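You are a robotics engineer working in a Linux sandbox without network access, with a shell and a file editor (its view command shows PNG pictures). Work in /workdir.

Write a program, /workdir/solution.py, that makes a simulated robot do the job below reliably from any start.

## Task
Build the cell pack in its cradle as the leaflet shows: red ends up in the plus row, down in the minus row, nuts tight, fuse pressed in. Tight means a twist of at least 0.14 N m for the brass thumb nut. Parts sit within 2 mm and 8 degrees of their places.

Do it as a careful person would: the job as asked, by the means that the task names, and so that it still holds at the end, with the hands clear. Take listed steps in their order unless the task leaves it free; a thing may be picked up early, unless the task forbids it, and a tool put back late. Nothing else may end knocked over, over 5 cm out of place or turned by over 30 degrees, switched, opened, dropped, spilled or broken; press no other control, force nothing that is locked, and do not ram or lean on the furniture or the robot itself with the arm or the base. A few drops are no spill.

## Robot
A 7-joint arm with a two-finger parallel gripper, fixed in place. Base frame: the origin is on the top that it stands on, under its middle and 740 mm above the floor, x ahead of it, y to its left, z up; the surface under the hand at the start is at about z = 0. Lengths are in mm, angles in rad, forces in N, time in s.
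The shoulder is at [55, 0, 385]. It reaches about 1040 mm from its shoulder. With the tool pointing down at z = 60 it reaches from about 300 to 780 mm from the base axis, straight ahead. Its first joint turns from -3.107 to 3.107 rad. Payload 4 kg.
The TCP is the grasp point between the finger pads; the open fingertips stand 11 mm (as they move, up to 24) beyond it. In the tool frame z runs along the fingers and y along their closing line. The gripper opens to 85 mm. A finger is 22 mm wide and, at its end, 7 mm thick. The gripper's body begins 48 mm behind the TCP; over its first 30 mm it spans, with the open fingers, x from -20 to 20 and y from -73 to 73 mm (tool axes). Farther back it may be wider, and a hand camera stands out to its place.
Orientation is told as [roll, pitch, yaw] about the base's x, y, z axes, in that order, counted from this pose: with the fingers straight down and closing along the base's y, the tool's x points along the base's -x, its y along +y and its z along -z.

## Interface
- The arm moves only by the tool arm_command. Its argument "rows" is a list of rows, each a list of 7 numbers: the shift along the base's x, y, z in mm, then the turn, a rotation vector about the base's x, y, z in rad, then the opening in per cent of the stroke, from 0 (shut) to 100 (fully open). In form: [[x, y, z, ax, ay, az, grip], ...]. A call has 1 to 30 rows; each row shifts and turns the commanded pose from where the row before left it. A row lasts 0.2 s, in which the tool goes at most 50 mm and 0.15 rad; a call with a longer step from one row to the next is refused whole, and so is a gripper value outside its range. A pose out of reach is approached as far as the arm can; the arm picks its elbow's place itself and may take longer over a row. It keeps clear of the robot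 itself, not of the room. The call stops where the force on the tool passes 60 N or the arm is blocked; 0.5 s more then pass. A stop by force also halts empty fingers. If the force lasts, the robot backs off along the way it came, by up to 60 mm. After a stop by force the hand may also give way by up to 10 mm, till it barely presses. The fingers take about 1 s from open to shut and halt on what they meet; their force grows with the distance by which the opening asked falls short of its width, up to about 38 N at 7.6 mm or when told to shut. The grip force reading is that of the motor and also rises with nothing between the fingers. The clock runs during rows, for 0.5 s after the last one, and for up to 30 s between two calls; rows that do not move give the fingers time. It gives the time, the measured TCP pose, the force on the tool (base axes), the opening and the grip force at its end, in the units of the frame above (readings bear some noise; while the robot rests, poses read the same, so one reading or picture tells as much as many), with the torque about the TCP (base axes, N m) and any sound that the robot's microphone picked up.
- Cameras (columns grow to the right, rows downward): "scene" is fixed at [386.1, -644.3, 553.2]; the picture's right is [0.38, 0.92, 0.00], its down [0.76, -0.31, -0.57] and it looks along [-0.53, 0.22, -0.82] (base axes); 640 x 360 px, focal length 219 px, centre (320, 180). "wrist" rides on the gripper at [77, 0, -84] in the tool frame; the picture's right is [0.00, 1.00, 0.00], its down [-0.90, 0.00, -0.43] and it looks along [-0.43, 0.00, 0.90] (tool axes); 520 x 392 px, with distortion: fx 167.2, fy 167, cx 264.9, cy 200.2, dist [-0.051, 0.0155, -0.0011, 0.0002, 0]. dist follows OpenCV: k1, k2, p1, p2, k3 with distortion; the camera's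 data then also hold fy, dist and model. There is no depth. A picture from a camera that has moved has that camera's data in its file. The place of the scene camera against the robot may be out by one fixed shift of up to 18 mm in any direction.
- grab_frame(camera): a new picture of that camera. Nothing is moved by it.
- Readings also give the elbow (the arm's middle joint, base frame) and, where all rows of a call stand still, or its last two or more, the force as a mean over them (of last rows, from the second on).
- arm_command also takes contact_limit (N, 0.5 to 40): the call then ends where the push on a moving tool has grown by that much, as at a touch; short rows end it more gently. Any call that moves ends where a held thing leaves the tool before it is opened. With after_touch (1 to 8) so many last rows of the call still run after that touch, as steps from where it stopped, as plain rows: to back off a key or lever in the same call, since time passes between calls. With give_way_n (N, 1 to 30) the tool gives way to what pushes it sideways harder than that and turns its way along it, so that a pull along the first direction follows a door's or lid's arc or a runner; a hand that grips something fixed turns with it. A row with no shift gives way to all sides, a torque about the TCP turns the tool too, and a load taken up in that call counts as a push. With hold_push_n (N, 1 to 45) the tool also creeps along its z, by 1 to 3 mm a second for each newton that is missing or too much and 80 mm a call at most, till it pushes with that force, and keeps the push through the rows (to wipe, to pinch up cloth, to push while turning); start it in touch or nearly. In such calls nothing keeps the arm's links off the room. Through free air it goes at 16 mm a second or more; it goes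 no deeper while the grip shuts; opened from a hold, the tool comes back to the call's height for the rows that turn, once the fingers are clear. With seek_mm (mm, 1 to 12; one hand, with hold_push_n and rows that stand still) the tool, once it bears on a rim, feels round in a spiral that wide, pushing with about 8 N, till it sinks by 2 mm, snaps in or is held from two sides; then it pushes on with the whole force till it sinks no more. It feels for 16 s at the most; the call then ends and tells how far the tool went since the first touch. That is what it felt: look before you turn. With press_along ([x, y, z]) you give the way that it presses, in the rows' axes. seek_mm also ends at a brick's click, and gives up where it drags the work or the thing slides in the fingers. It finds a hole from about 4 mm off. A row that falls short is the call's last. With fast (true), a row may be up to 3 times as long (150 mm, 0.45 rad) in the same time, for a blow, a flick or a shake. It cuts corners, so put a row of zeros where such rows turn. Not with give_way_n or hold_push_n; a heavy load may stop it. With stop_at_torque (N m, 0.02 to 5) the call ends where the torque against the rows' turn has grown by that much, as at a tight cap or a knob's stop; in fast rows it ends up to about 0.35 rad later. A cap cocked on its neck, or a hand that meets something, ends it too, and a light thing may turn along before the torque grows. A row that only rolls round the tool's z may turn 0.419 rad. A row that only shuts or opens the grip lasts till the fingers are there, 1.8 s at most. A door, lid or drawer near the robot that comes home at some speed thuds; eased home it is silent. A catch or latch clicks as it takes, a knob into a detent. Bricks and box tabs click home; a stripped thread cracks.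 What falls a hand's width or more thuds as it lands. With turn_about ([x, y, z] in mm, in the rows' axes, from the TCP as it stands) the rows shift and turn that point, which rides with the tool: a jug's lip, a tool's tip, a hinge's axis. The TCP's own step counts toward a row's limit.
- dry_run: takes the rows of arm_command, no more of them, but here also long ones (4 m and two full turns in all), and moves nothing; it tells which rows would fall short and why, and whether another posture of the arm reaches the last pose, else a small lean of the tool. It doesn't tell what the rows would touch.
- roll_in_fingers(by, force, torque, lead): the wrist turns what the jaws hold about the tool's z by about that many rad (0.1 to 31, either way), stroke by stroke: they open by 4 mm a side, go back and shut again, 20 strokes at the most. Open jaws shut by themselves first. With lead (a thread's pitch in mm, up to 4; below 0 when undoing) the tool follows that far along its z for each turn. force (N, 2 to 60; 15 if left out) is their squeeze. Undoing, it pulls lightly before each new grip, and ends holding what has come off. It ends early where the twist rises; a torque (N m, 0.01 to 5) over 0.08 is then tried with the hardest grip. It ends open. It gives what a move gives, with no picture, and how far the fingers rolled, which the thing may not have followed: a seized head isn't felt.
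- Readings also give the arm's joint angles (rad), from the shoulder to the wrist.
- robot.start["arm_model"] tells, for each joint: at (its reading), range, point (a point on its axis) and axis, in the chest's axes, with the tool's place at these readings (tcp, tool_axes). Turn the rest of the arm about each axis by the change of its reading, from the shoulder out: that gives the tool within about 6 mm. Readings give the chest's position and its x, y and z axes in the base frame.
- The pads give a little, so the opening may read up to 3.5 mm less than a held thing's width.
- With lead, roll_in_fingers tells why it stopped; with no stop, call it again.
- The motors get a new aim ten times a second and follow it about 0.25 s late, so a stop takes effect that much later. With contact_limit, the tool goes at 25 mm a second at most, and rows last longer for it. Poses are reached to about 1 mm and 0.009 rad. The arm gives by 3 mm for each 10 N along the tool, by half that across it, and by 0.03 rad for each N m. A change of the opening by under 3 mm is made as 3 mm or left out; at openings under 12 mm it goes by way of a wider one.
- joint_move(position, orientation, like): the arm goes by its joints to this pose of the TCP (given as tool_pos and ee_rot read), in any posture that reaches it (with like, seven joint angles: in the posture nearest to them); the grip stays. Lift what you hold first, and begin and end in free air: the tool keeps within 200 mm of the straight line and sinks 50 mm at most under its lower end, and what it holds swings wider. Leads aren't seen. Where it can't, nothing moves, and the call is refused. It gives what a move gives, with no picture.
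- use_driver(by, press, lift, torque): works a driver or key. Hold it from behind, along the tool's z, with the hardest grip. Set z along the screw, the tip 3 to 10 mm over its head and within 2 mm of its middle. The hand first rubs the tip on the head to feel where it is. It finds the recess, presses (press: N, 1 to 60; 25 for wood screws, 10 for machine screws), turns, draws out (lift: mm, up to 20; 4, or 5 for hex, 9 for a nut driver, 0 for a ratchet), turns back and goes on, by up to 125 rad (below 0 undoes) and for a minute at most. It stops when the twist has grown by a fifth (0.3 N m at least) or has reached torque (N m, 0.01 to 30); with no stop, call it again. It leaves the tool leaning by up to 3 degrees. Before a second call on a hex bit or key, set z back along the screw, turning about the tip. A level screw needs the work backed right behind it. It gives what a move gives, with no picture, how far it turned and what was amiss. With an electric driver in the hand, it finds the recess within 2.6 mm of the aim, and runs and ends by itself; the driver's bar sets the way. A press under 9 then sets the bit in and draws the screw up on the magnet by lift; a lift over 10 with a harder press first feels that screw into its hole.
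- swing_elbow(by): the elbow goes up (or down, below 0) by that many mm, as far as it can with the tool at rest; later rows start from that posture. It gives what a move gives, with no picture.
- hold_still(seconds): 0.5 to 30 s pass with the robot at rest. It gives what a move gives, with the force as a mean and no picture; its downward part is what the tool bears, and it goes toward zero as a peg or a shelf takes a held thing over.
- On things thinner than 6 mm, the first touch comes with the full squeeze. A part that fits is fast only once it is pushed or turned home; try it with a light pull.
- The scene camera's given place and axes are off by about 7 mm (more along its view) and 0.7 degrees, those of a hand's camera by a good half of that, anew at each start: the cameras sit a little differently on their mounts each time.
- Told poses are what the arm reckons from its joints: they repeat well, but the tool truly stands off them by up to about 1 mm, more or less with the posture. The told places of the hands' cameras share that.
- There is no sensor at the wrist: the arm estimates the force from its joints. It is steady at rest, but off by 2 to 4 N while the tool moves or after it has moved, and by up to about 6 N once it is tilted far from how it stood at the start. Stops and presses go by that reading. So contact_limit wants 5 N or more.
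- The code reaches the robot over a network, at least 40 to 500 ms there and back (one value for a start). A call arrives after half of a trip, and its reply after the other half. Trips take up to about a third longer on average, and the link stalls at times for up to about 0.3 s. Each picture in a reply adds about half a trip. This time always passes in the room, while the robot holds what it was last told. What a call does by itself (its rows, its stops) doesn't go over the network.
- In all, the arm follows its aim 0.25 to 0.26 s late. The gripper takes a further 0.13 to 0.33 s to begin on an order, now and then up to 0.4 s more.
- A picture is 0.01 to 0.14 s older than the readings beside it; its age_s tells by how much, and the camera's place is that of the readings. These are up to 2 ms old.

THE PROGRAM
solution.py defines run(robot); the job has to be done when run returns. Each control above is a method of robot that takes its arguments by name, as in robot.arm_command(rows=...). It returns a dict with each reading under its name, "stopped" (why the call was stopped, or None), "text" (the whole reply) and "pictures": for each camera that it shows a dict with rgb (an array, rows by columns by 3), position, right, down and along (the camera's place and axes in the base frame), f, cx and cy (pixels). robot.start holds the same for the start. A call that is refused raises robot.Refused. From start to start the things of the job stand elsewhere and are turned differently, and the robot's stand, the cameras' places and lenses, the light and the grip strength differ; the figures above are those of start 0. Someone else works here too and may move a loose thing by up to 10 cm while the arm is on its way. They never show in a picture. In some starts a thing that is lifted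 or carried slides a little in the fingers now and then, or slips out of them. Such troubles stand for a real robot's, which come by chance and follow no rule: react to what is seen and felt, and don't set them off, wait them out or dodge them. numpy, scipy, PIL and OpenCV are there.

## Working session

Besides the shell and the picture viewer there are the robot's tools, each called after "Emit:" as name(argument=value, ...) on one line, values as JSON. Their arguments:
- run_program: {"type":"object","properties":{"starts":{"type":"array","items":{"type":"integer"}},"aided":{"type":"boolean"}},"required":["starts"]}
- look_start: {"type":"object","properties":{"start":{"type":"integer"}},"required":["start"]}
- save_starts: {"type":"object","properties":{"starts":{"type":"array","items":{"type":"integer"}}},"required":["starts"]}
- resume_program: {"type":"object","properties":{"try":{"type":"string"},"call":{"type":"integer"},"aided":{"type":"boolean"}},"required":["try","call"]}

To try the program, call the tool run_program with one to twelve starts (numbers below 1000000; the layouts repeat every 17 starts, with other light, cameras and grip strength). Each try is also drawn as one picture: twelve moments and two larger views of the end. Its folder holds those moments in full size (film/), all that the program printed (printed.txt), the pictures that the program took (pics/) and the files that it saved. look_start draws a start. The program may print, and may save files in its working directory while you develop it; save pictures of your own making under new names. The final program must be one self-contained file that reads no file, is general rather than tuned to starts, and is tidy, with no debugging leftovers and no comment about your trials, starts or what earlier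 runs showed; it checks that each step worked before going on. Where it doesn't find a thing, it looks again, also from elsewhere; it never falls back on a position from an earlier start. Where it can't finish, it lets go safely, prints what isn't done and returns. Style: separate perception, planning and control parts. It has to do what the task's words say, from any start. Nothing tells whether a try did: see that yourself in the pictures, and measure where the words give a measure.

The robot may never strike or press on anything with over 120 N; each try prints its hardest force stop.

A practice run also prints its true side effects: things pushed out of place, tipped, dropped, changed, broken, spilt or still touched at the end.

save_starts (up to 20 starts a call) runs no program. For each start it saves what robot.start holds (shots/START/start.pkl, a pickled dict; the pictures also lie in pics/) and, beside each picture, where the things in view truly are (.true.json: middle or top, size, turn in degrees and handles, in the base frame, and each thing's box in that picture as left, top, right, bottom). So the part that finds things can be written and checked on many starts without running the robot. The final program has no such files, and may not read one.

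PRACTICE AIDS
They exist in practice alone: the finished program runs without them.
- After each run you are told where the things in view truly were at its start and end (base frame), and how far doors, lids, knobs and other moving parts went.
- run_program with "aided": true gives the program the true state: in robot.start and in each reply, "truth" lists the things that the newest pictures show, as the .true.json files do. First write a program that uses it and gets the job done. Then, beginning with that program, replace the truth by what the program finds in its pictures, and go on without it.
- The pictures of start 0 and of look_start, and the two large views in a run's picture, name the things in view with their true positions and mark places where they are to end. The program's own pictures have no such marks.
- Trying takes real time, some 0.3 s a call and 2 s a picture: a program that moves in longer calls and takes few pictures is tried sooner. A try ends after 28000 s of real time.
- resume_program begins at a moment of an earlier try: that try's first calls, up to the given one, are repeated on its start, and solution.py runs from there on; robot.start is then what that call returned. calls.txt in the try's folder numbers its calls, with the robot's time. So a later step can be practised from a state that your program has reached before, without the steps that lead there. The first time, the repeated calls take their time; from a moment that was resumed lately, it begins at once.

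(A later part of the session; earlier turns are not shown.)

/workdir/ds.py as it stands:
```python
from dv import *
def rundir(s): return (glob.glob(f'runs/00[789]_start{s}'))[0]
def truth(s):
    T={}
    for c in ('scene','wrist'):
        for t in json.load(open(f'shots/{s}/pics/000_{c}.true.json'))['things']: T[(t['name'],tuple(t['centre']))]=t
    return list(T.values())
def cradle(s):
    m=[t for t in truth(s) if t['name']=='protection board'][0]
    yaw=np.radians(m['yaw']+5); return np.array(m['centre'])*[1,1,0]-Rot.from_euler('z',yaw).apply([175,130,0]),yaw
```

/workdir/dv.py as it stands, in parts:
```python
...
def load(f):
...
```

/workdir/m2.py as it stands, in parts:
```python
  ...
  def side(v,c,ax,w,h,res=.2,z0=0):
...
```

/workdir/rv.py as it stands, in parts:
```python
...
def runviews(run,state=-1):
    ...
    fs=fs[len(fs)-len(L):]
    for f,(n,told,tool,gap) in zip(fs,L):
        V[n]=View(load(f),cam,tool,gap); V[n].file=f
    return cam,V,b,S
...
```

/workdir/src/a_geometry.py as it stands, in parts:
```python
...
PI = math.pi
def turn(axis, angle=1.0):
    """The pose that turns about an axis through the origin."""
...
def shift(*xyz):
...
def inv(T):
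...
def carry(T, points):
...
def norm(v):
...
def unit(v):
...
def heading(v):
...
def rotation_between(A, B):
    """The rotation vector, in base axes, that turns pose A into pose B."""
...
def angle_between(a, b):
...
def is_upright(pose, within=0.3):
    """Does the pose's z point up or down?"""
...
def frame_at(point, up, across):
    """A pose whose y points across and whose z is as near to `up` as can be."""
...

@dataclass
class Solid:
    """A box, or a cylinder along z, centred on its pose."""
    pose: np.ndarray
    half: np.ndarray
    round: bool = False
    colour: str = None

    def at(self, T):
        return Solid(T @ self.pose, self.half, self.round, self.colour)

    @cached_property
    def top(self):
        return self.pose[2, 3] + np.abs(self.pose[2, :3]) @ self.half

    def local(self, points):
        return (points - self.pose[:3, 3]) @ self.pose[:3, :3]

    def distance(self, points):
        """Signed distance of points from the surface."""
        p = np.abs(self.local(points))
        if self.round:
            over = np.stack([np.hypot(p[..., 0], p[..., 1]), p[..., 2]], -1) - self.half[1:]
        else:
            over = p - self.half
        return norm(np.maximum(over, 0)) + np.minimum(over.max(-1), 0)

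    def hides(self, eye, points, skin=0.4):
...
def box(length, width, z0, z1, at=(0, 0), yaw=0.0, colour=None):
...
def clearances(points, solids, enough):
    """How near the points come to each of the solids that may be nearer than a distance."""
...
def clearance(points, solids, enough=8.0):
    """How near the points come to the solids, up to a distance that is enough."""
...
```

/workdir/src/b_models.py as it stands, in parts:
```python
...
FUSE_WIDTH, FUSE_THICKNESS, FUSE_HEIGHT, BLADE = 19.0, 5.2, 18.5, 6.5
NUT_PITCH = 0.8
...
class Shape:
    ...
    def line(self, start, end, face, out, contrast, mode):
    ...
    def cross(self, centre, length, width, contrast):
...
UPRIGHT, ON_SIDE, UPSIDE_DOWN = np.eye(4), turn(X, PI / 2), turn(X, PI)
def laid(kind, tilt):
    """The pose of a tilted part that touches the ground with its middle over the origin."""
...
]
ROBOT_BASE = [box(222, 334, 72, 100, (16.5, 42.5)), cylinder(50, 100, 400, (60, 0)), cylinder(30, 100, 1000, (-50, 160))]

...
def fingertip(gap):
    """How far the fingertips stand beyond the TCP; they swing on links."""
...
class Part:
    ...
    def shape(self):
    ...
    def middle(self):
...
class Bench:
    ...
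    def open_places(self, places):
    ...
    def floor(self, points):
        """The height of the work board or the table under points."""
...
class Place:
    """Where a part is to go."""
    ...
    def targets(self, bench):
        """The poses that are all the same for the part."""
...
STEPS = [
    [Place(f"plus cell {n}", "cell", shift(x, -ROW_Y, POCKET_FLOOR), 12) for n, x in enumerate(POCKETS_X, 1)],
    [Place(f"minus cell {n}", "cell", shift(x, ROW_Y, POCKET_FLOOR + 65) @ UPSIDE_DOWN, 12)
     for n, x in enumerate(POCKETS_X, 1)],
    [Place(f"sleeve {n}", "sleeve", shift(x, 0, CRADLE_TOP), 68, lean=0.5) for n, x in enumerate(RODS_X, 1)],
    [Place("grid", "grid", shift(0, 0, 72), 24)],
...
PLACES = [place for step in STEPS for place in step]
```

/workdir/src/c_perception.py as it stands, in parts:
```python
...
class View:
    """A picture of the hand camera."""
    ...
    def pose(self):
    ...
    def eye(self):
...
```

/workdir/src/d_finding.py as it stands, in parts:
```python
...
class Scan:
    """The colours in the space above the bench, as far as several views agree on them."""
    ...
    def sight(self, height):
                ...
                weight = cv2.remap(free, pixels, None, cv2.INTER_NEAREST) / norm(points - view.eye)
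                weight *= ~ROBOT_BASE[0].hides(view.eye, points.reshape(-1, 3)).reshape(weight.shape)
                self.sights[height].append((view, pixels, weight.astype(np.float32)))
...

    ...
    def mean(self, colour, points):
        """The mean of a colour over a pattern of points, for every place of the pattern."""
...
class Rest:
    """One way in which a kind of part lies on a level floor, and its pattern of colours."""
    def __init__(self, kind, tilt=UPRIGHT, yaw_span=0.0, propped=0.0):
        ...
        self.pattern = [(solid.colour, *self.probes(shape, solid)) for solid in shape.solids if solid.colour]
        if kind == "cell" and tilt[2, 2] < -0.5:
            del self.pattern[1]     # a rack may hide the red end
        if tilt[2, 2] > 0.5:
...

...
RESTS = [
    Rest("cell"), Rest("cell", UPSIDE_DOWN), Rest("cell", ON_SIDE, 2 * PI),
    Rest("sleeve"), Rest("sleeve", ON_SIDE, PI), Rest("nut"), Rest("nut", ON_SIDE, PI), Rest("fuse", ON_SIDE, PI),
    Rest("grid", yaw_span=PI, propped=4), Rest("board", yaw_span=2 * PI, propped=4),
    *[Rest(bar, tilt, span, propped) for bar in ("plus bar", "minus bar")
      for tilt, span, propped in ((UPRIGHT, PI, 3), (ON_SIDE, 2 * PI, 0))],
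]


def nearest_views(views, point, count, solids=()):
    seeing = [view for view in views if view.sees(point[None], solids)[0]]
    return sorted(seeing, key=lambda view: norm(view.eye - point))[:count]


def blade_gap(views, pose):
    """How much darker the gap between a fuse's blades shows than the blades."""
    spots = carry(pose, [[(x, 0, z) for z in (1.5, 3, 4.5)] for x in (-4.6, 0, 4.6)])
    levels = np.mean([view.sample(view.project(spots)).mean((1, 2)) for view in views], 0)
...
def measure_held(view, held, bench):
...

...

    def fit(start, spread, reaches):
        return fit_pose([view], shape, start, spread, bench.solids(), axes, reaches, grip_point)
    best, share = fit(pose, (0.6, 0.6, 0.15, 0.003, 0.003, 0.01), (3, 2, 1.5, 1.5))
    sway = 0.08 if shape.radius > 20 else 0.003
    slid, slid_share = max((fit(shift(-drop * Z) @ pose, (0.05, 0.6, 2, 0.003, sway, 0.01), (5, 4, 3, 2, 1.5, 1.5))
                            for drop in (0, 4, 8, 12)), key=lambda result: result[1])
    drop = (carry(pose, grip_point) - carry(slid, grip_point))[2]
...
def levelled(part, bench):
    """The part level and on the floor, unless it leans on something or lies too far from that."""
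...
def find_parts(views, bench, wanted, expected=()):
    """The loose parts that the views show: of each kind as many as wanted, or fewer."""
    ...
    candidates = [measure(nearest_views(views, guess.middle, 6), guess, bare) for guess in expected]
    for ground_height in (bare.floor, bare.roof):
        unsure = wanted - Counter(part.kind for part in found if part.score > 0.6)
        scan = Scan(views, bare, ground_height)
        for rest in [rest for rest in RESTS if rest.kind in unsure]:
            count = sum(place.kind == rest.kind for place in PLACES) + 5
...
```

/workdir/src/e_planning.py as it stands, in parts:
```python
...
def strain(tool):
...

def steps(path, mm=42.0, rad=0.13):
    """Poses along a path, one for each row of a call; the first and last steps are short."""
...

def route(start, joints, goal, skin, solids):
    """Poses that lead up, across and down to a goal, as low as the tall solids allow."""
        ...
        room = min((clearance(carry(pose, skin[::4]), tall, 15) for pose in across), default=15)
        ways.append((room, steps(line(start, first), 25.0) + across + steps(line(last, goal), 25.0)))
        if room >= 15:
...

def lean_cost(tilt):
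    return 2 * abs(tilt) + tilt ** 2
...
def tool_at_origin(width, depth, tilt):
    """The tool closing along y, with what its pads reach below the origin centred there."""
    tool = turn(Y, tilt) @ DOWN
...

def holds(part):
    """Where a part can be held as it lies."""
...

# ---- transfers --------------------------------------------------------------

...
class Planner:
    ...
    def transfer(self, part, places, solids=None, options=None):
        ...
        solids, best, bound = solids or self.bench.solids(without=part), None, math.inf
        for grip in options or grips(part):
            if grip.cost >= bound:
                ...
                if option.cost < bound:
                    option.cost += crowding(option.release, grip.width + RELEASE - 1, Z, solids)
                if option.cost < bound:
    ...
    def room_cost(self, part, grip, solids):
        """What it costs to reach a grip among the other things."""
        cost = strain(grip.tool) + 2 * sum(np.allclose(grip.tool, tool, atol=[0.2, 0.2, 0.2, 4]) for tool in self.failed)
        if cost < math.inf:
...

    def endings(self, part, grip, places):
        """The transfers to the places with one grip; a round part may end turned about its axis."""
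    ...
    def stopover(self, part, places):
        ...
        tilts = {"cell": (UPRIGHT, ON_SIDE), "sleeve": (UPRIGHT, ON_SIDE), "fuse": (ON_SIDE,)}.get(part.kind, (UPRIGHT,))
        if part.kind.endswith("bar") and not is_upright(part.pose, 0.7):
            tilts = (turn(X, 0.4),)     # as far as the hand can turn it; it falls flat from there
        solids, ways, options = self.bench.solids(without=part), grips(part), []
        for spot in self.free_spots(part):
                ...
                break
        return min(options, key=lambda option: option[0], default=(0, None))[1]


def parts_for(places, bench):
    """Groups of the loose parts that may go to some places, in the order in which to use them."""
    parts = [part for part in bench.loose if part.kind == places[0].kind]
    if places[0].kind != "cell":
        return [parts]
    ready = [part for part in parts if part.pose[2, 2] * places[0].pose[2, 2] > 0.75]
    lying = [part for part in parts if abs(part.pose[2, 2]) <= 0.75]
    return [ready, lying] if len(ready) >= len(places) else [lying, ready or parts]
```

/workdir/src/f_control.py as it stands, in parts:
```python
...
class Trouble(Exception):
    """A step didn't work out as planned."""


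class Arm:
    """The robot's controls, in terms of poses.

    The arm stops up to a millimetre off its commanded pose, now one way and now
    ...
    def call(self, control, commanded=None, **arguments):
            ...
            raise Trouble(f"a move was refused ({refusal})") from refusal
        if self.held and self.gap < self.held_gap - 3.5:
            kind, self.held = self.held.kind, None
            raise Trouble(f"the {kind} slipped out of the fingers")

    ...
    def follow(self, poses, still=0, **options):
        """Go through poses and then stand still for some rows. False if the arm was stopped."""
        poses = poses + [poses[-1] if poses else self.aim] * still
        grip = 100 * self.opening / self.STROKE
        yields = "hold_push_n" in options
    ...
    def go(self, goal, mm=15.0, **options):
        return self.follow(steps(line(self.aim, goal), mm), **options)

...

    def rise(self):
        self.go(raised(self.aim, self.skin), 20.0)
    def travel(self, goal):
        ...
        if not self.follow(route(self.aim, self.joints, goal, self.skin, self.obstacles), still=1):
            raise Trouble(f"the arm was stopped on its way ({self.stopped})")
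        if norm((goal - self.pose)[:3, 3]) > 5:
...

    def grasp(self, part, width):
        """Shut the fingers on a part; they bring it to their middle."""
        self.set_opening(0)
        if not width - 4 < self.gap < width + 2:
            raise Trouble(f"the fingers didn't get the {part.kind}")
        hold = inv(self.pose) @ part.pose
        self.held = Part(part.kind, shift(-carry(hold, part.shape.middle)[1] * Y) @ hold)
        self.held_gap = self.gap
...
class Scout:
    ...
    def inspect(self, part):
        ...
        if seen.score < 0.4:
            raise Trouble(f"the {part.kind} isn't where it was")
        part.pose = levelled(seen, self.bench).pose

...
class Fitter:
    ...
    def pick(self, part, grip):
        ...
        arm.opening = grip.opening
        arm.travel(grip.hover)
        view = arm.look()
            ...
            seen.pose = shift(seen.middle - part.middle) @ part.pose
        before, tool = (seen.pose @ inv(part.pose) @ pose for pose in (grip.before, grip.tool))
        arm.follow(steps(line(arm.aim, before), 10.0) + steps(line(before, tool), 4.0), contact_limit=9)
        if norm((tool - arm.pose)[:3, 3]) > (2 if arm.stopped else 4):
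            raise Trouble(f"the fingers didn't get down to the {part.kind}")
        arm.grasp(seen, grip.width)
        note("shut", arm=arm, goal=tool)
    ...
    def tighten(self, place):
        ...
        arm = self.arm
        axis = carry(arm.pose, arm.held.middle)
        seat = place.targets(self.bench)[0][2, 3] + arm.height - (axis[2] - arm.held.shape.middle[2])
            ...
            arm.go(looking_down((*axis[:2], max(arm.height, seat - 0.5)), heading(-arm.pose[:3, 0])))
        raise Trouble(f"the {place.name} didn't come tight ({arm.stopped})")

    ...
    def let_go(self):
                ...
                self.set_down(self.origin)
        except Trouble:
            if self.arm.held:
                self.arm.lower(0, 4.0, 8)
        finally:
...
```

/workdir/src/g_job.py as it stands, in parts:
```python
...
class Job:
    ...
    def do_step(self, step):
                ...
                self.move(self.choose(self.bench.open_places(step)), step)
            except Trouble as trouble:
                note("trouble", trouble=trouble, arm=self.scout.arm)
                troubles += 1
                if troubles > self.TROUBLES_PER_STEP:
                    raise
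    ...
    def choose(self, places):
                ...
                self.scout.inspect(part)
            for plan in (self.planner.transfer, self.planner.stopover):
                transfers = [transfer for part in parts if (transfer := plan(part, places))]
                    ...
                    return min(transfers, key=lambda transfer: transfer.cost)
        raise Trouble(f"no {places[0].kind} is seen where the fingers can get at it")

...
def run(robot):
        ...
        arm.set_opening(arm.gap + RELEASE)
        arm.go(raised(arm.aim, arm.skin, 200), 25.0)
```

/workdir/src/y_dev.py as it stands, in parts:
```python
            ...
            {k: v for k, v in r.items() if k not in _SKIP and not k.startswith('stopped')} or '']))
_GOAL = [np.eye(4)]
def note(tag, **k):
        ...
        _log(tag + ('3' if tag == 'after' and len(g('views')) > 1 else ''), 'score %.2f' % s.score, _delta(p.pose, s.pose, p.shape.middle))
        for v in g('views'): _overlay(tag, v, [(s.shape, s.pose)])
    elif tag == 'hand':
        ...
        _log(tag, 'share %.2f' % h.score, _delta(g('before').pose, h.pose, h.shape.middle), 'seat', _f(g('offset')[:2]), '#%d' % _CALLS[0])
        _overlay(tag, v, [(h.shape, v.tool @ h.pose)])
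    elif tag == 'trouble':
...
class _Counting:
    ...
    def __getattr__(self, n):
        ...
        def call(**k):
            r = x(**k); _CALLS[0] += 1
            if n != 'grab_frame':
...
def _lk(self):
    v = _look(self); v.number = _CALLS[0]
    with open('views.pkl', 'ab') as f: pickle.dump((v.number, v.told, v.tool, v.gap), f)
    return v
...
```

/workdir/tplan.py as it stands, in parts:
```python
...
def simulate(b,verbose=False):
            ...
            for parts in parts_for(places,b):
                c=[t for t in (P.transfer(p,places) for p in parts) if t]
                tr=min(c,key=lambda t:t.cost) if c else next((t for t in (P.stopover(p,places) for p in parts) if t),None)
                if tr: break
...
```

View /workdir/v/a.png

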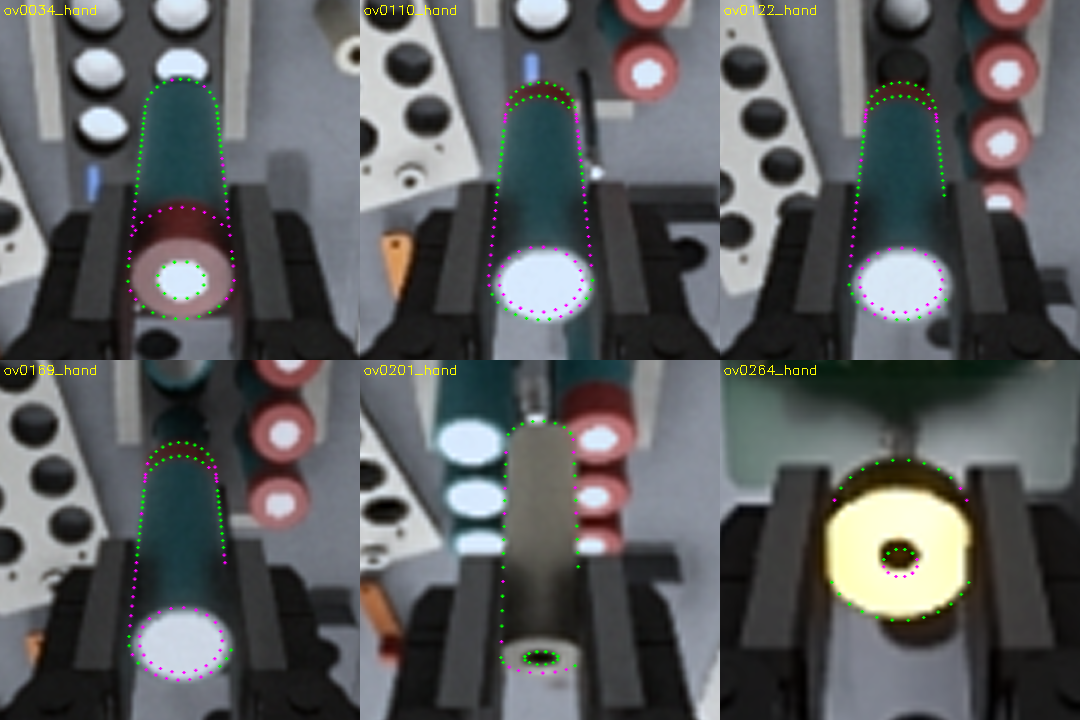

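```bash
cd /workdir && cat > ed.py <<'EOF'
def sub(f,a,b):
    import glob
    f=glob.glob(f'src/{f}_*.py')[0] if len(f)==1 else f
    s=open(f).read(); assert s.count(a)==1,(f,a[:60],s.count(a)); open(f,'w').write(s.replace(a,b))
def between(f,a,z,b):
    "replace from a up to (not including) z"
    import glob
    f=glob.glob(f'src/{f}_*.py')[0] if len(f)==1 else f
    s=open(f).read(); assert s.count(a)==1,(f,a[:60],s.count(a)); i=s.index(a); j=s.index(z,i+1) if z else len(s); open(f,'w').write(s[:i]+b+s[j:])
EOF
python - <<'EOF'
from ed import *
sub('b','''ROBOT_BASE = [box(222, 334, 72, 100, (16.5, 42.5)), cylinder''','''ROBOT_FOOT = box(240, 352, 63, 109, (16.5, 42.5))    # with the berth that the arm keeps from it
ROBOT_BASE = [ROBOT_FOOT, cylinder''')
sub('d','ROBOT_BASE[0].hides','ROBOT_FOOT.hides')
# ---- planning
between('e','def steps(path','def route(','''def stride(a, b, mm, rad=0.13):
    """How many rows of a given length the way between two poses takes."""
    return max(norm((b - a)[:3, 3]) / mm, norm(rotation_between(a, b)) / rad)


def steps(path, mm=42.0):
    """Poses along a path, one for each row of a call; the first and last steps are short."""
    knots = np.linspace(0, 1, 31)
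    along = np.cumsum([0, *(stride(a, b, mm) + 1e-9 for a, b in itertools.pairwise(map(path, knots)))])
    if along[-1] < 1e-3:
        return []
    shares = np.cumsum([0.5, *[1.0] * math.floor(along[-1]), 0.5] if along[-1] > 0.5 else [1.0])
    return [path(u) for u in np.interp(shares / shares[-1] * along[-1], along, knots)]


def through(corners, mm):
    """Poses along straight lines from corner to corner."""
    return [pose for a, b in itertools.pairwise(corners) for pose in steps(line(a, b), mm)]


def way_out(tool, gap):
    """The corners of a way up and aside, if a part of the hand is under the robot's foot; else none."""
    points, half = ROBOT_FOOT.local(carry(tool, hand_skin(round(gap)))), ROBOT_FOOT.half
    under = points[(np.abs(points[:, :2]) < half[:2]).all(1) & (points[:, 2] < 0)]
    if not len(under):
        return []
    exits = [side * (half @ side * side.sum() + 2 - (under @ side).min()) for side in (X, -X, Y, -Y)]
    knee = shift(max(-half[2] - 1 - under[:, 2].max(), 0) * Z) @ tool
    return [knee, shift(min(exits, key=norm)) @ knee]


''')
sub('e','''        ways.append((room, steps(line(start, first), 25.0) + across + steps(line(last, goal), 25.0)))''',
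'''        ways.append((room, through([start, first], 25.0) + across + through([last, goal], 25.0)))''')
between('e','@dataclass\nclass Hold','def lean_cost','''@dataclass
class Hold:
    """A place where a part can be held, and the ways to try there."""
    frame: np.ndarray       # on top of the part; the fingers close along its y
    width: float
    depths: tuple           # how far the pads reach down, the best first
    offsets: tuple = (0,)   # of the pads along the frame's x, the best first
    tilts: tuple = SLIGHT_TILTS
    slack: float = 4.0      # how far below the width the opening may read


@dataclass
class Grip:
    hold: Hold
    tool: np.ndarray
    opening: float
    cost: float
    room_cost: float = None

    @cached_property
    def way(self):
        """The corners of the hand's way from the grip up to where it hovers."""
        corners = way_out(self.tool, self.opening) or [shift(25 * self.hold.frame[:3, 2]) @ self.tool]
        return [self.tool, *corners, raised(corners[-1], hand_skin(round(self.opening)))]


''')
between('e','def holds(part)','# ---- transfers','''def hold_across(part, point, across, tilts=SLIGHT_TILTS, slack=4.0):
    """A hold from above on the slice of a part round a point, with the fingers closing along a direction."""
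    frame = frame_at(point, Z, across)
    skin = carry(inv(frame), part.skin)
    skin = skin[np.abs(skin[:, 0]) < 11]
    (_, left, low), (_, right, high) = skin.min(0), skin.max(0)
    depths = tuple(round(min(share * (high - low), 20), 1) for share in (0.9, 0.6))
    return Hold(frame @ shift(0, (left + right) / 2, high), round(right - left, 1), depths, (0,), tilts, slack)


def round_holds(part):
    _, y, z, _ = part.pose[:3].T
    width, half = 2 * part.shape.solids[0].half[0], part.shape.middle[2]
    if is_upright(part.pose, 0.7):
        top = frame_at(part.middle + half * z * np.sign(z[2]), z * np.sign(z[2]), y)
        depths = {"cell": (20, 14, 32), "sleeve": (16, 12, 28), "nut": (6.5,)}[part.kind]
        offsets, tilts = (0,) if part.kind == "nut" else (0, -5, 5), (*SLIGHT_TILTS, -0.7, 0.7, -0.9, 0.9)
        return [Hold(top @ turn(Z, n * PI / 12), width, depths, offsets, tilts) for n in range(12)]
    top = frame_at(part.middle, Z, unit(np.cross(Z, z))) @ shift(width / 2 * Z)
    return [Hold(top, width, (width - 1.5, width - 3), (0, 11 - half, half - 11), ALL_TILTS)]


def fuse_holds(part):
    x, y, z, _ = part.pose[:3].T
    if abs(y[2]) < 0.7:
        return [hold_across(part, part.middle, axis, ALL_TILTS) for axis in (x, y, z) if abs(axis[2]) < 0.7]
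    up = y * np.sign(y[2])
    top, depths = carry(part.pose, (FUSE_HEIGHT - 3) * Z) + up * FUSE_THICKNESS / 2, (FUSE_THICKNESS - 0.4,)
    ways = ((x, FUSE_WIDTH, 0, (0, -3, 3)), (x, FUSE_WIDTH, 7, (0,)), (z, FUSE_HEIGHT, 6, (0, -6, 6)))
    return [Hold(frame_at(top - below * z, up, across), width, depths, offsets, ALL_TILTS)
            for across, width, below, offsets in ways]


def bar_holds(part):
    x, y, z, _ = part.pose[:3].T
    if z[2] > 0.75:
        return [Hold(frame_at(carry(part.pose, 15 * Z), z, y), 12, (14.2, 11, 7), (0, -5, 5))]
    by_post = Hold(frame_at(carry(part.pose, 16 * Z), Z, x) @ shift(5.8 * Z), 11.6, (10.5,), (0, -1.5, 1.5))
    return [by_post] + [hold_across(part, part.middle, axis) for axis in (y, z) if abs(axis[2]) < 0.75]


def plate_holds(part):
    _, y, z, _ = part.pose[:3].T
    height, width, depths = (8, 56, (11, 7, 5)) if part.kind == "grid" else (3, 54, (5.2, 2.2))
    return [Hold(frame_at(carry(part.pose, height * Z), z, y), width, depths, (0, -20, 20, -40, 40))] if z[2] > 0.7 else []


def holds(part):
    """Where a part can be held as it lies, so that it stays as it is in the fingers."""
    by_kind = {"fuse": fuse_holds, "grid": plate_holds, "board": plate_holds, "plus bar": bar_holds, "minus bar": bar_holds}
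    return by_kind.get(part.kind, round_holds)(part)


def rough_holds(part):
    """Level holds across a part's middle, from any side; it may turn as the fingers shut."""
    first = heading(part.pose[:3, np.ptp(part.shape.skin, axis=0).argmax()])
    options = [hold_across(part, part.middle, carry(turn(Z, first + n * PI / 8), Y), slack=math.inf) for n in range(8)]
    return [hold for hold in options if hold.width < 70]


def grips(options):
    """All the grips that are worth trying at some holds, the plainest first."""
    found, narrowest = [], min((hold.width for hold in options), default=0)
    for hold in options:
        for frame in (hold.frame, hold.frame @ turn(Z, PI)):
            ways = itertools.product(enumerate(hold.depths), enumerate(hold.offsets), hold.tilts)
            for (shallowness, depth), (rank, offset), tilt in ways:
                tool = frame @ shift(offset * X) @ tool_at_origin(hold.width, depth, tilt)
                cost = shallowness + 0.8 * ((rank + 1) // 2) + lean_cost(tilt) + (hold.width - narrowest) / 20
                found += [Grip(hold, tool, hold.width + margin, cost + extra) for margin, extra in ((14, 0), (7, 0.6))]
    return sorted(found, key=lambda grip: grip.cost)


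def crowding(poses, gap, solids):
    """A cost for how near the hand comes to things at a pose and on its way there; infinite if it would touch."""
    skin, cost = hand_skin(round(gap)), 0.0
    swept = np.vstack([carry(poses[0], skin)] + [carry(pose, skin[n % 2::2]) for n, pose in enumerate(poses[1:])])
    fingers = norm(swept - poses[0][:3, 3]) < 90
    for room in itertools.chain(clearances(swept[fingers], solids, 8), clearances(swept[~fingers], solids, 12)):
        if room < 0.3:
            return math.inf
        cost += max(2 / (room + 0.5) - 0.2, 0)
    return cost


''')
sub('e','for grip in options or grips(part):','for grip in grips(holds(part)) if options is None else options:')
sub('e','''                    option.cost += crowding(option.release, grip.width + RELEASE - 1, Z, solids)''',
'''                    leaving = [shift(height * Z) @ option.release for height in (0, 20, 50)]
                    option.cost += crowding(leaving, grip.hold.width + RELEASE - 1, solids)''')
between('e','''        cost = strain(grip.tool) + 2 * sum''','    def endings','''        cost = strain(grip.tool) + 2 * sum(np.allclose(grip.tool, tool, atol=[0.2, 0.2, 0.2, 8]) for tool in self.failed)
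        if cost == math.inf or (grip.way[1] - grip.tool)[2, 3] < 14:
            return math.inf
        cost += crowding([*grip.way[:-1], shift(25 * Z) @ grip.way[-2]], grip.opening, solids)
        if cost == math.inf or clearance(carry(grip.tool, hand_skin(round(grip.hold.width) + 2)), part.solids()) < 0.2:
            return math.inf
        return cost + strain(grip.way[-1]) / 2

''')
sub('e','''        if part.kind.endswith("bar") and not is_upright(part.pose, 0.7):
            tilts = (turn(X, 0.4),)     # as far as the hand can turn it; it falls flat from there
        solids, ways, options = self.bench.solids(without=part), grips(part), []''',
'''        roll = angle_between(part.pose[:3, 2], Z)
        if part.kind.endswith("bar") and roll > 0.7:    # it is turned as far as the hand can, and falls on from there
            tilts = [turn(X, angle) for angle in (0.4, 0.9, 2.2) if angle < roll - 0.3]
        solids, ways, options = self.bench.solids(without=part), grips(holds(part)), []''')
sub('e','''        return min(options, key=lambda option: option[0], default=(0, None))[1]
''','''        return min(options, key=lambda option: option[0], default=(0, None))[1]

    def clear_away(self, part):
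        """A transfer that takes a part anyhow to a free spot, where it can settle."""
        resting = laid(part.kind, shift(-part.pose[:3, 3]) @ part.pose)
        places = [Place(None, part.kind, inv(self.bench.pose) @ shift(spot) @ turn(Z, n * PI / 2) @ resting)
                  for spot in self.free_spots(part) for n in range(4)]
        return self.transfer(part, places, options=grips(rough_holds(part)))

    def next_transfer(self, parts, places):
        """Straight to a place if that can be done, else by a stopover, else what makes room for one."""
        for plan in (self.transfer, self.stopover, lambda part, _: self.clear_away(part)):
            transfers = [transfer for part in parts if (transfer := plan(part, places))]
            if transfers:
                return min(transfers, key=lambda transfer: transfer.cost)
        gaps = {other: clearance(part.skin, other.solids(), 40) for part in parts[:1] for other in self.bench.loose}
        blockers = sorted((other for other, gap in gaps.items() if gap < 40 and other not in parts), key=gaps.get)
        return next(filter(None, map(self.clear_away, blockers)), None)
''')
# ---- job
between('g','''            for plan in (self.planner.transfer''','''        raise Trouble(f"no {places''','''            transfer = self.planner.next_transfer(parts, places)
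            if transfer:
                return transfer
''')
sub('g','''        except Trouble:
            self.planner.failed.append(transfer.grip.tool)
            raise''','''        except Trouble as trouble:
            if not isinstance(trouble, Mishap):
                self.planner.failed.append(transfer.grip.tool)
            raise''')
# ---- control
sub('f','''    """A step didn't work out as planned."""
''','''    """A step didn't work out as planned."""


class Mishap(Trouble):
    """Trouble for which the plan is not to blame."""
''')
sub('f','raise Trouble(f"the {kind} slipped','raise Mishap(f"the {kind} slipped')
sub('f','''        if self.held and self.gap < self.held_gap - 3.5:''','''        if self.held and (self.gap < self.held_gap - 3.5 or "left the tool" in (self.stopped or "")):''')
sub('f','''        poses = poses + [poses[-1] if poses else self.aim] * still
''','''        poses = [line(a, b)(n / count) for a, b in itertools.pairwise([self.aim, *poses])
                 for count in [math.floor(stride(a, b, 49.0, 0.147)) + 1] for n in range(1, count + 1)]
        poses += [poses[-1] if poses else self.aim] * still
''')
sub('f','''        return self.follow(steps(line(self.aim, goal), mm), **options)''','''        return self.follow(through([self.aim, goal], mm), **options)''')
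between('f','    def rise(self)','''            raise Trouble(f"the arm was stopped''','''    def rise(self, level=CRUISE):
        corners = [self.aim, *way_out(self.aim, self.gap)]
        self.follow(through([*corners, raised(corners[-1], self.skin, level)], 20.0))

    def travel(self, goal):
        """Go up, across and down to a pose."""
        corners = [self.aim, *way_out(self.aim, self.gap)]
        poses = through(corners, 8.0) + route(corners[-1], self.joints, goal, self.skin, self.obstacles)
        if not self.follow(poses, still=1):
''')
sub('g','arm.go(raised(arm.aim, arm.skin, 200), 25.0)','arm.rise(200)')
sub('f','''    def grasp(self, part, width):''','''    def grasp(self, part, hold):''')
sub('f','''        if not width - 4 < self.gap < width + 2:''','''        if not max(hold.width - hold.slack, 1) < self.gap < hold.width + 2:''')
sub('f','''        hold = inv(self.pose) @ part.pose
        self.held = Part(part.kind, shift(-carry(hold, part.shape.middle)[1] * Y) @ hold)''','''        pose = inv(self.pose) @ part.pose
        self.held = Part(part.kind, shift(-carry(pose, part.shape.middle)[1] * Y) @ pose)''')
sub('f','arm.travel(grip.hover)','arm.travel(grip.way[-1])')
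sub('f','''            raise Trouble(f"the {part.kind} isn't where it was")
        if part.kind in ROUND''','''            raise Mishap(f"the {part.kind} isn't where it was")
        if part.kind in ROUND''')
sub('f','''        before, tool = (seen.pose @ inv(part.pose) @ pose for pose in (grip.before, grip.tool))
        arm.follow(steps(line(arm.aim, before), 10.0) + steps(line(before, tool), 4.0), contact_limit=9)''',
'''        tool, *corners = (seen.pose @ inv(part.pose) @ pose for pose in grip.way[:-1])
        arm.follow(through([arm.aim, *corners[::-1]], 10.0) + through([corners[0], tool], 4.0), contact_limit=9)''')
sub('f','arm.grasp(seen, grip.width)','arm.grasp(seen, grip.hold)')
between('f','''        axis = carry(arm.pose, arm.held.middle)''','''        raise Trouble(f"the {place.name} didn't come''','''        centre, seat = carry(arm.pose, arm.held.middle), carry(place.targets(self.bench)[0], arm.held.shape.middle)
        grip, lowest = np.array([*centre[:2], arm.height]), arm.height - (centre - seat)[2] - 1
        arm.held = None
        for _ in range(8):
            arm.call(arm.robot.roll_in_fingers, by=8, force=15, torque=self.NUT_TORQUE, lead=NUT_PITCH)
            arm.opening = arm.gap
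            note("roll", arm=arm)
            if twist_reached(arm.stopped, self.NUT_TORQUE) > 0.2:
                return
            if arm.stopped:
                break
            grip[2] = max(grip[2] - NUT_PITCH * arm.reply["fingers rolled"] / (2 * PI), lowest)
            arm.go(looking_down(grip, heading(-arm.pose[:3, 0])))
''')
# ---- finding
sub('d','''    best, share = fit(pose, (0.6, 0.6, 0.15, 0.003, 0.003, 0.01), (3, 2, 1.5, 1.5))
''','''    best, share = fit(pose, (0.6, 0.6, 0.15, 0.003, 0.003, 0.01), (3, 2, 1.5, 1.5))
    across = (carry(best, grip_point) - carry(pose, grip_point)) @ axes[:, 0]
    best = shift((np.clip(across, -0.6, 0.6) - across) * axes[:, 0]) @ best
''')
sub('d','''        if kind == "cell" and tilt[2, 2] < -0.5:
            del self.pattern[1]     # a rack may hide the red end''','''        if tilt[2, 2] < -0.5:
            del self.pattern[1:]    # a cell's red end or a bar's post may be hidden then''')
sub('d','''      for tilt, span, propped in ((UPRIGHT, PI, 3), (ON_SIDE, 2 * PI, 0))],
]
''','''      for tilt, span, propped in ((UPRIGHT, PI, 3), (ON_SIDE, 2 * PI, 0))],
]
# How a part may come to lie after a fall.
ODD_RESTS = [
    *[Rest("cell", turn(X, roll), 2 * PI) for roll in (0.5, 1.15, 2.0, 2.65)],
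    *[Rest("sleeve", turn(X, roll), 2 * PI) for roll in (0.5, 1.15)], Rest("nut", turn(X, 0.6), 2 * PI),
    *[Rest("fuse", tilt, 2 * PI) for tilt in (UPRIGHT, UPSIDE_DOWN, turn(Y, PI / 2), turn(X, 1.0), turn(X, 2.15))],
    *[Rest(bar, tilt, 2 * PI) for bar in ("plus bar", "minus bar")
      for tilt in (turn(X, 0.7), turn(X, 2.3), UPSIDE_DOWN, turn(Y, 0.35))],
    *[Rest(plate, turn(axis, 0.35), 2 * PI) for plate in ("grid", "board") for axis in (X, Y)],
]
''')
sub('d','''    for ground_height in (bare.floor, bare.roof):
        unsure = wanted - Counter(part.kind for part in found if part.score > 0.6)
        scan = Scan(views, bare, ground_height)
        for rest in [rest for rest in RESTS if rest.kind in unsure]:''','''    on_floor, on_top = Scan(views, bare, bare.floor), Scan(views, bare, bare.roof)
    for scan, rests in ((on_floor, RESTS), (on_top, RESTS), (on_floor, ODD_RESTS)):
        unsure = wanted - Counter(part.kind for part in found if part.score > 0.6)
        for rest in [rest for rest in rests if rest.kind in unsure]:''')
# ---- dev
sub('y','''        _overlay(tag, v, [(h.shape, v.tool @ h.pose)])''','''        _truth(v, Part(h.kind, v.tool @ g('before').pose))
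        _overlay(tag, v, [(h.shape, v.tool @ h.pose)])''')
sub('y','''        for v in g('views'): _overlay''','''        if tag != 'after': _truth(g('views')[-1], s)
        for v in g('views'): _overlay''')
sub('y','_GOAL = [np.eye(4)]','''_GOAL = [np.eye(4)]; _TRUTH = [None]
def _truth(v, p):
    T = [t for t in v.truth or [] if p.kind.split()[-1] in t['name'].split()[-1]]
    if T:
        t = min(T, key=lambda t: norm(t['centre'] - p.middle)); d = t['centre'] - p.middle
        _log('   true - believed', _f(d), 'in tool', _f(d @ v.tool[:3, :3]), 'tilt', t['tilt'], 'vs %.0f' % np.degrees(angle_between(p.pose[:3, 2], Z)))''')
sub('y','''r = x(**k); _CALLS[0] += 1''','''r = x(**k); _CALLS[0] += 1; _TRUTH[0] = r.get('truth')''')
sub('y','v.number = _CALLS[0]','v.number = _CALLS[0]; v.truth = _TRUTH[0]')
sub('y','pickle.dump((v.number, v.told, v.tool, v.gap), f)','pickle.dump((v.number, v.told, v.tool, v.gap, v.truth), f)')
sub('rv.py','for f,(n,told,tool,gap) in zip(fs,L):\n        V[n]=View(load(f),cam,tool,gap); V[n].file=f','for f,(n,told,tool,gap,*tr) in zip(fs,L):\n        V[n]=View(load(f),cam,tool,gap); V[n].file=f; V[n].truth=tr[0] if tr else None')
sub('tplan.py','''                c=[t for t in (P.transfer(p,places) for p in parts) if t]
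                tr=min(c,key=lambda t:t.cost) if c else next((t for t in (P.stopover(p,places) for p in parts) if t),None)''','''                tr=P.next_transfer(parts,places)''')
EOF
cat > t10.py <<'EOF'
# t10.py RUN lo hi : find_parts on the views between calls lo..hi
from rv import *
run=sys.argv[1]; lo,hi=map(int,sys.argv[2:4])
cam,V,b,S=runviews(run); st=[s for s in S if s['call']>=hi][0] if any(s['call']>=hi for s in S) else S[-1]
b.built={n:Part(*p) for n,p in st['built'].items()}
vs=[v for n,v in V.items() if lo<=n<=hi]; C=[]
def note(tag,**k): C.extend(k['parts'])
import t1; t1.note=note
t=time.time(); b.loose=find_parts(vs,b,Counter(p.kind for p in b.open_places(PLACES))); print(len(vs),'views %.0fs'%(time.time()-t))
for p in b.loose: print(p.kind,p.middle.round(1),'%.2f'%p.score,'z',p.pose[:3,2].round(2))
if len(sys.argv)>4:
    k=sys.argv[4]
    for p in sorted([p for p in C if p.kind==k],key=lambda p:-p.score)[:6]: print('  cand',p.middle.round(1),'%.2f'%p.score,'z',p.pose[:3,2].round(2))
    step=[s for s in STEPS if s[0].kind==k and b.open_places(s)][0]; t=time.time()
    for parts in parts_for(b.open_places(step),b):
        tr=Planner(b).next_transfer(parts,b.open_places(step))
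        if tr: print('plan',tr.part.kind,tr.place.name,'%.1f'%tr.cost,'w',tr.grip.hold.width,tr.grip.hold.slack,'z',tr.grip.tool[:3,2].round(2),tr.release[:3,2].round(2),'to',tr.target[:3,3].round(),tr.target[:3,2].round(2),'%.0fs'%(time.time()-t)); break
EOF
(python t10.py 017_start0 275 309 "plus bar" &  python tplan.py 3; wait)
```

```text
16 views 10s
board [ 384.4 -605.9   22.6] 0.90 z [ 0. -0.  1.]
fuse [ 170.7 -739.    12.6] 0.86 z [ 1.    0.06 -0.  ]
nut [ 339.6 -489.7   15. ] 0.84 z [0. 0. 1.]
nut [ 450.4 -458.9   15. ] 0.84 z [-0.  0.  1.]
plus bar [ 339.1 -239.9   19.3] 0.77 z [ 0.49  0.04 -0.87]
minus bar [ 407.3 -256.9   22.5] 0.71 z [ 0.08 -0.05  1.  ]
  cand [ 339.1 -239.9   17.4] 0.77 z [ 0.49  0.03 -0.87]
  cand [ 339.2 -239.9   17.3] 0.76 z [ 0.5   0.03 -0.87]
  cand [ 340.  -239.9   18.5] 0.76 z [ 0.66  0.05 -0.75]
  cand [ 340.  -239.9   18.5] 0.75 z [ 0.66  0.05 -0.75]
  cand [ 339.1 -242.4   16.8] 0.64 z [ 0.43  0.03 -0.9 ]
  cand [ 405.5 -257.4   11.1] 0.42 z [-0.16 -0.08 -0.98]
plan plus bar None 3.3 w 36.2 inf z [-0.09 -0.11 -0.99] [-0.11  0.09 -0.99] to [ 275. -137.   26.] [ 0.04 -0.49 -0.87] 1s
3 STAGE-c2.3(10/10) c7.3(50/40) c0.1 c1.0(8/8) c2.2(8/8) c1.0 c1.0 c1.8(8/8) c2.5(8/8) s1.1 sleeve:NONE g1.0 p2.4 m2.2 b1.3 n0.7 n0.8 f7.2(50/40) 55s
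```

```bash
cd /workdir && cat > tdbg.py <<'EOF'
from ov import *
import pickle
def why(part,b,hs):
    P=Planner(b); solids=b.solids(without=part); C=Counter(); ok=[]
    for g in grips(hs):
        key=(g.hold.width,)
        if strain(g.tool)==math.inf: C[key+('strain',)]+=1; continue
        if (g.way[1]-g.tool)[2,3]<14: C[key+('headroom',)]+=1; continue
        sk=hand_skin(round(g.opening)); poses=[*g.way[:-1],shift(25*Z)@g.way[-2]]
        hit=[(i,n) for n,p in enumerate(poses) for i,s in enumerate(solids) if s.distance(carry(p,sk)).min()<0.3]
        if hit: i,n=hit[0]; C[key+('hit',tuple(solids[i].pose[:3,3].round().tolist()),n)]+=1; continue
        c=P.room_cost(part,g,solids)
        C[key+('ok' if c<math.inf else 'self/hover',)]+=1
        if c<math.inf: ok.append((round(g.cost+c,1),g.tool[:3,2].round(2).tolist(),g.tool[:3,1].round(2).tolist(),g.tool[:3,3].round().tolist()))
    for k,v in C.most_common(12): print(' ',k,v)
    for o in sorted(ok)[:4]: print('  ',o)
if __name__=='__main__':
    cam,vs,b=quick(3); b.loose=[levelled(Part(*p),b) for p in pickle.load(open(f'v/parts3.pkl','rb'))]
    b.loose=[p for p in b.loose if p.kind!='cell']
    p=min([p for p in b.loose if p.kind=='sleeve'],key=lambda p:p.middle[0]); print(p.middle)
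    why(p,b,holds(p))
EOF
python tdbg.py; cat >> t10.py <<'EOF'
    if len(sys.argv)>5:
        from tdbg import why
        p=[p for p in b.loose if p.kind==k][0]; why(p,b,holds(p)); why(p,b,rough_holds(p))
EOF
python t10.py 017_start0 275 309 "plus bar" 1 | tail -28
```

```text
[ 84.63588126 219.94096552  32.        ]
  (np.float64(13.0), 'strain') 3452
  (np.float64(13.0), 'headroom') 1300
plus bar [ 339.1 -239.9   19.3] 0.77 z [ 0.49  0.04 -0.87]
minus bar [ 407.3 -256.9   22.5] 0.71 z [ 0.08 -0.05  1.  ]
  cand [ 339.1 -239.9   17.4] 0.77 z [ 0.49  0.03 -0.87]
  cand [ 339.2 -239.9   17.3] 0.76 z [ 0.5   0.03 -0.87]
  cand [ 340.  -239.9   18.5] 0.76 z [ 0.66  0.05 -0.75]
  cand [ 340.  -239.9   18.5] 0.75 z [ 0.66  0.05 -0.75]
  cand [ 339.1 -242.4   16.8] 0.64 z [ 0.43  0.03 -0.9 ]
  cand [ 405.5 -257.4   11.1] 0.42 z [-0.16 -0.08 -0.98]
plan plus bar None 3.3 w 36.2 inf z [-0.09 -0.11 -0.99] [-0.11  0.09 -0.99] to [ 275. -137.   26.] [ 0.04 -0.49 -0.87] 1s
  (11.6, 'hit', (305.0, -431.0, 2.0), 0) 84
  (np.float64(12.0), 'hit', (305.0, -431.0, 2.0), 0) 32
  (np.float64(12.0), 'strain') 24
  (np.float64(22.0), 'hit', (407.0, -257.0, 17.0), 0) 43
  (np.float64(36.2), 'strain') 32
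  (np.float64(17.5), 'hit', (407.0, -257.0, 17.0), 0) 28
  (np.float64(22.0), 'strain') 28
  (np.float64(36.2), 'self/hover') 28
  (np.float64(36.2), 'hit', (330.0, -241.0, 13.0), 0) 25
  (np.float64(22.0), 'ok') 21
  (np.float64(22.0), 'hit', (330.0, -241.0, 13.0), 0) 18
  (np.float64(17.5), 'hit', (330.0, -241.0, 13.0), 0) 14
  (np.float64(17.5), 'ok') 14
  (np.float64(36.2), 'ok') 13
  (np.float64(36.2), 'hit', (407.0, -257.0, 17.0), 0) 12
   (np.float64(3.0), [-0.09, -0.11, -0.99], [0.76, -0.65, 0.0], [338.0, -236.0, 42.0])
   (np.float64(3.1), [0.08, 0.26, -0.96], [-0.95, 0.31, 0.0], [335.0, -243.0, 44.0])
   (np.float64(3.4), [-0.18, -0.21, -0.96], [0.76, -0.65, 0.0], [339.0, -235.0, 43.0])
   (np.float64(3.7), [-0.09, -0.11, -0.99], [-0.76, 0.65, 0.0], [338.0, -236.0, 42.0])
```

```bash
cd /workdir && python - <<'EOF'
from tdbg import *
cam,vs,b=quick(3); b.loose=[levelled(Part(*p),b) for p in pickle.load(open(f'v/parts3.pkl','rb'))]
p=min([p for p in b.loose if p.kind=='sleeve'],key=lambda p:p.middle[0])
for g in grips(holds(p)):
    z=g.tool[:3,2]
    if g.opening>25 and abs(z[0])<0.05 and z[1]<-0.5 and g.tool[1,0]<0:
        print(z.round(2),g.tool[:3,3].round(),'%.1f'%g.cost,'strain %.1f'%strain(g.tool),easiest_posture(g.tool).round(2),'head %.1f'%(g.way[1]-g.tool)[2,3])
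EOF
```

```text
(no output)
```

```bash
cd /workdir && python - <<'EOF'
from tdbg import *
cam,vs,b=quick(3); b.loose=[levelled(Part(*p),b) for p in pickle.load(open(f'v/parts3.pkl','rb'))]
p=min([p for p in b.loose if p.kind=='sleeve'],key=lambda p:p.middle[0]); print(p.pose.round(2))
for g in grips(holds(p)):
    z=g.tool[:3,2]
    if g.opening>25 and abs(z[0])<0.15 and z[1]<-0.5 and g.tool[1,0]<0:
        print(z.round(2),g.tool[:3,3].round(),'%.1f'%g.cost,'strain %.1f'%strain(g.tool),easiest_posture(g.tool).round(2),'head %.1f'%(g.way[1]-g.tool)[2,3])
EOF
```

```text
[[ 9.9000e-01  1.0000e-01  0.0000e+00  8.4640e+01]
 [-1.0000e-01  9.9000e-01  0.0000e+00  2.1994e+02]
 [-0.0000e+00 -0.0000e+00  1.0000e+00  1.0000e+01]
 [ 0.0000e+00  0.0000e+00  0.0000e+00  1.0000e+00]]
[-0.06 -0.64 -0.76] [ 86. 229.  64.] 1.9 strain inf [ 1.46  1.02  1.89  0.    0.93 -3.14] head 0.0
[ 0.1  -0.64 -0.76] [ 83. 229.  64.] 1.9 strain inf [ 1.59  1.01  1.91  0.11  0.92 -3.1 ] head 0.0
[-0.08 -0.78 -0.62] [ 86. 230.  62.] 2.6 strain inf [ 1.47  1.15  1.7   0.    1.19 -3.14] head 0.0
[ 0.13 -0.77 -0.62] [ 83. 230.  62.] 2.6 strain inf [ 1.6   1.15  1.72  0.11  1.17 -3.1 ] head 0.0
[-0.06 -0.64 -0.76] [ 85. 224.  64.] 2.7 strain inf [ 1.46  1.01  1.91  0.    0.92 -3.14] head 0.0
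[-0.06 -0.64 -0.76] [ 86. 234.  64.] 2.7 strain inf [ 1.46  1.02  1.88  0.    0.95 -3.14] head 0.0
[ 0.1  -0.64 -0.76] [ 84. 224.  64.] 2.7 strain inf [ 1.59  1.01  1.92  0.12  0.9  -3.1 ] head 0.0
[ 0.1  -0.64 -0.76] [ 82. 234.  64.] 2.7 strain inf [ 1.59  1.02  1.89  0.11  0.93 -3.1 ] head 0.0
[-0.06 -0.64 -0.76] [ 86. 229.  68.] 2.9 strain inf [ 1.46  1.01  1.9   0.    0.94 -3.14] head 0.0
[ 0.1  -0.64 -0.76] [ 83. 229.  68.] 2.9 strain inf [ 1.59  1.    1.91  0.11  0.92 -3.1 ] head 0.0
[-0.08 -0.78 -0.62] [ 85. 225.  62.] 3.4 strain inf [ 1.47  1.15  1.72  0.    1.17 -3.14] head 0.0
[-0.08 -0.78 -0.62] [ 86. 235.  62.] 3.4 strain inf [ 1.47  1.16  1.68  0.    1.2  -3.14] head 0.0
[ 0.13 -0.77 -0.62] [ 84. 225.  62.] 3.4 strain inf [ 1.6   1.15  1.73  0.11  1.16 -3.11] head 0.0
[ 0.13 -0.77 -0.62] [ 82. 235.  62.] 3.4 strain inf [ 1.61  1.15  1.7   0.11  1.19 -3.1 ] head 0.0
[-0.08 -0.78 -0.62] [ 86. 230.  66.] 3.6 strain inf [ 1.47  1.14  1.7   0.    1.19 -3.14] head 0.0
[ 0.13 -0.77 -0.62] [ 83. 230.  66.] 3.6 strain inf [ 1.61  1.14  1.72  0.11  1.18 -3.1 ] head 0.0
[-0.06 -0.64 -0.76] [ 85. 224.  68.] 3.7 strain inf [ 1.46  1.    1.91  0.    0.92 -3.14] head 0.0
[-0.06 -0.64 -0.76] [ 86. 234.  68.] 3.7 strain inf [ 1.46  1.01  1.88  0.    0.95 -3.14] head 0.0
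[ 0.1  -0.64 -0.76] [ 84. 224.  68.] 3.7 strain inf [ 1.59  1.    1.93  0.12  0.91 -3.1 ] head 0.0
[ 0.1  -0.64 -0.76] [ 82. 234.  68.] 3.7 strain inf [ 1.59  1.01  1.89  0.11  0.94 -3.1 ] head 0.0
[-0.06 -0.64 -0.76] [ 85. 226.  52.] 3.9 strain inf [ 1.46  1.04  1.9   0.    0.9  -3.14] head 1.1
[ 0.1  -0.64 -0.76] [ 84. 226.  52.] 3.9 strain inf [ 1.59  1.04  1.91  0.12  0.89 -3.11] head 0.0
[-0.08 -0.78 -0.62] [ 85. 225.  66.] 4.4 strain inf [ 1.47  1.14  1.72  0.    1.18 -3.14] head 0.0
[-0.08 -0.78 -0.62] [ 86. 235.  66.] 4.4 strain inf [ 1.47  1.15  1.69  0.    1.21 -3.14] head 0.0
[ 0.13 -0.77 -0.62] [ 84. 225.  66.] 4.4 strain inf [ 1.6   1.14  1.74  0.11  1.16 -3.1 ] head 0.0
[ 0.13 -0.77 -0.62] [ 82. 235.  66.] 4.4 strain inf [ 1.61  1.14  1.7   0.11  1.19 -3.1 ] head 0.0
[-0.08 -0.78 -0.62] [ 85. 226.  50.] 4.6 strain inf [ 1.47  1.18  1.7   0.    1.16 -3.14] head 4.3
[ 0.13 -0.77 -0.62] [ 84. 226.  50.] 4.6 strain inf [ 1.6   1.18  1.72  0.11  1.15 -3.11] head 1.9
[-0.06 -0.64 -0.76] [ 85. 221.  52.] 4.7 strain inf [ 1.46  1.04  1.91  0.01  0.89 -3.14] head 0.0
[-0.06 -0.64 -0.76] [ 86. 231.  52.] 4.7 strain inf [ 1.46  1.05  1.88  0.    0.92 -3.14] head 6.9
[ 0.1  -0.64 -0.76] [ 85. 221.  52.] 4.7 strain inf [ 1.59  1.04  1.93  0.12  0.87 -3.11] head 0.0
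[ 0.1  -0.64 -0.76] [ 83. 231.  52.] 4.7 strain inf [ 1.59  1.04  1.89  0.11  0.9  -3.11] head 4.0
[-0.08 -0.78 -0.62] [ 85. 221.  50.] 5.4 strain inf [ 1.47  1.18  1.72  0.    1.15 -3.14] head 0.0
[-0.08 -0.78 -0.62] [ 86. 231.  50.] 5.4 strain inf [ 1.47  1.18  1.68  0.    1.18 -3.14] head 9.0
[ 0.13 -0.77 -0.62] [ 84. 221.  50.] 5.4 strain inf [ 1.6   1.17  1.73  0.11  1.13 -3.11] head 0.0
[ 0.13 -0.77 -0.62] [ 83. 231.  50.] 5.4 strain inf [ 1.61  1.18  1.7   0.11  1.16 -3.11] head 6.6
```

```bash
cd /workdir && python - <<'EOF'
from ed import *
between('e','''    """The tool closing along y, with what''','def hold_across','''    """The tool closing along y and reaching so far below the origin, with the ends of its pads centred there."""
    tool = turn(Y, tilt) @ DOWN
    pad = carry(tool, [(x, 0, fingertip(width) - z) for x in np.linspace(-11, 11, 12) for z in range(0, 38, 2)])
    lowest = pad[:, 2].min()
    return shift(-pad[pad[:, 2] <= lowest + min(depth, 12), 0].mean(), 0, -lowest - depth) @ tool


''')
sub('e','for share in (0.9, 0.6))','for share in (0.9, 0.6, 0.3))')
sub('e','(grip.way[1] - grip.tool)[2, 3] < 14','(grip.way[1] - grip.tool)[2, 3] < 12')
sub('e','(16, 12, 28)','(16, 12, 30)')
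sub('tdbg.py','<14','<12')
EOF
python tdbg.py;  (python t10.py 017_start0 275 309 "plus bar" | tail -1 &  python tplan.py 3; wait)
```

```text
[ 84.63588126 219.94096552  32.        ]
  (np.float64(13.0), 'strain') 3440
  (np.float64(13.0), 'headroom') 1307
  (np.float64(13.0), 'ok') 4
  (np.float64(13.0), 'hit', (16.0, 42.0, 86.0), 1) 1
   (np.float64(6.4), [-0.06, -0.64, -0.76], [0.99, -0.1, -0.0], [86.0, 234.0, 50.0])
   (np.float64(6.7), [-0.08, -0.78, -0.62], [0.99, -0.1, -0.0], [86.0, 235.0, 48.0])
   (np.float64(7.0), [0.1, -0.64, -0.76], [0.99, 0.16, -0.0], [82.0, 234.0, 50.0])
   (np.float64(7.3), [-0.08, -0.78, -0.62], [0.99, -0.1, -0.0], [86.0, 235.0, 48.0])
plan plus bar None 3.1 w 17.5 inf z [-0.01  0.14 -0.99] [-0.14 -0.01 -0.99] to [ 345. -135.   26.] [-0.04  0.49 -0.87] 1s
3 STAGE-c2.3(10/10) c7.3(50/40) c0.1 c1.0(8/8) c2.2(8/8) c1.0 c1.0 c1.8(8/8) c2.5(8/8) s1.0 STAGE-s8.3(40/40) s1.1 g1.0 p2.4 m2.2 b1.3 n0.7 n0.8 f7.2(50/40) 54s
```

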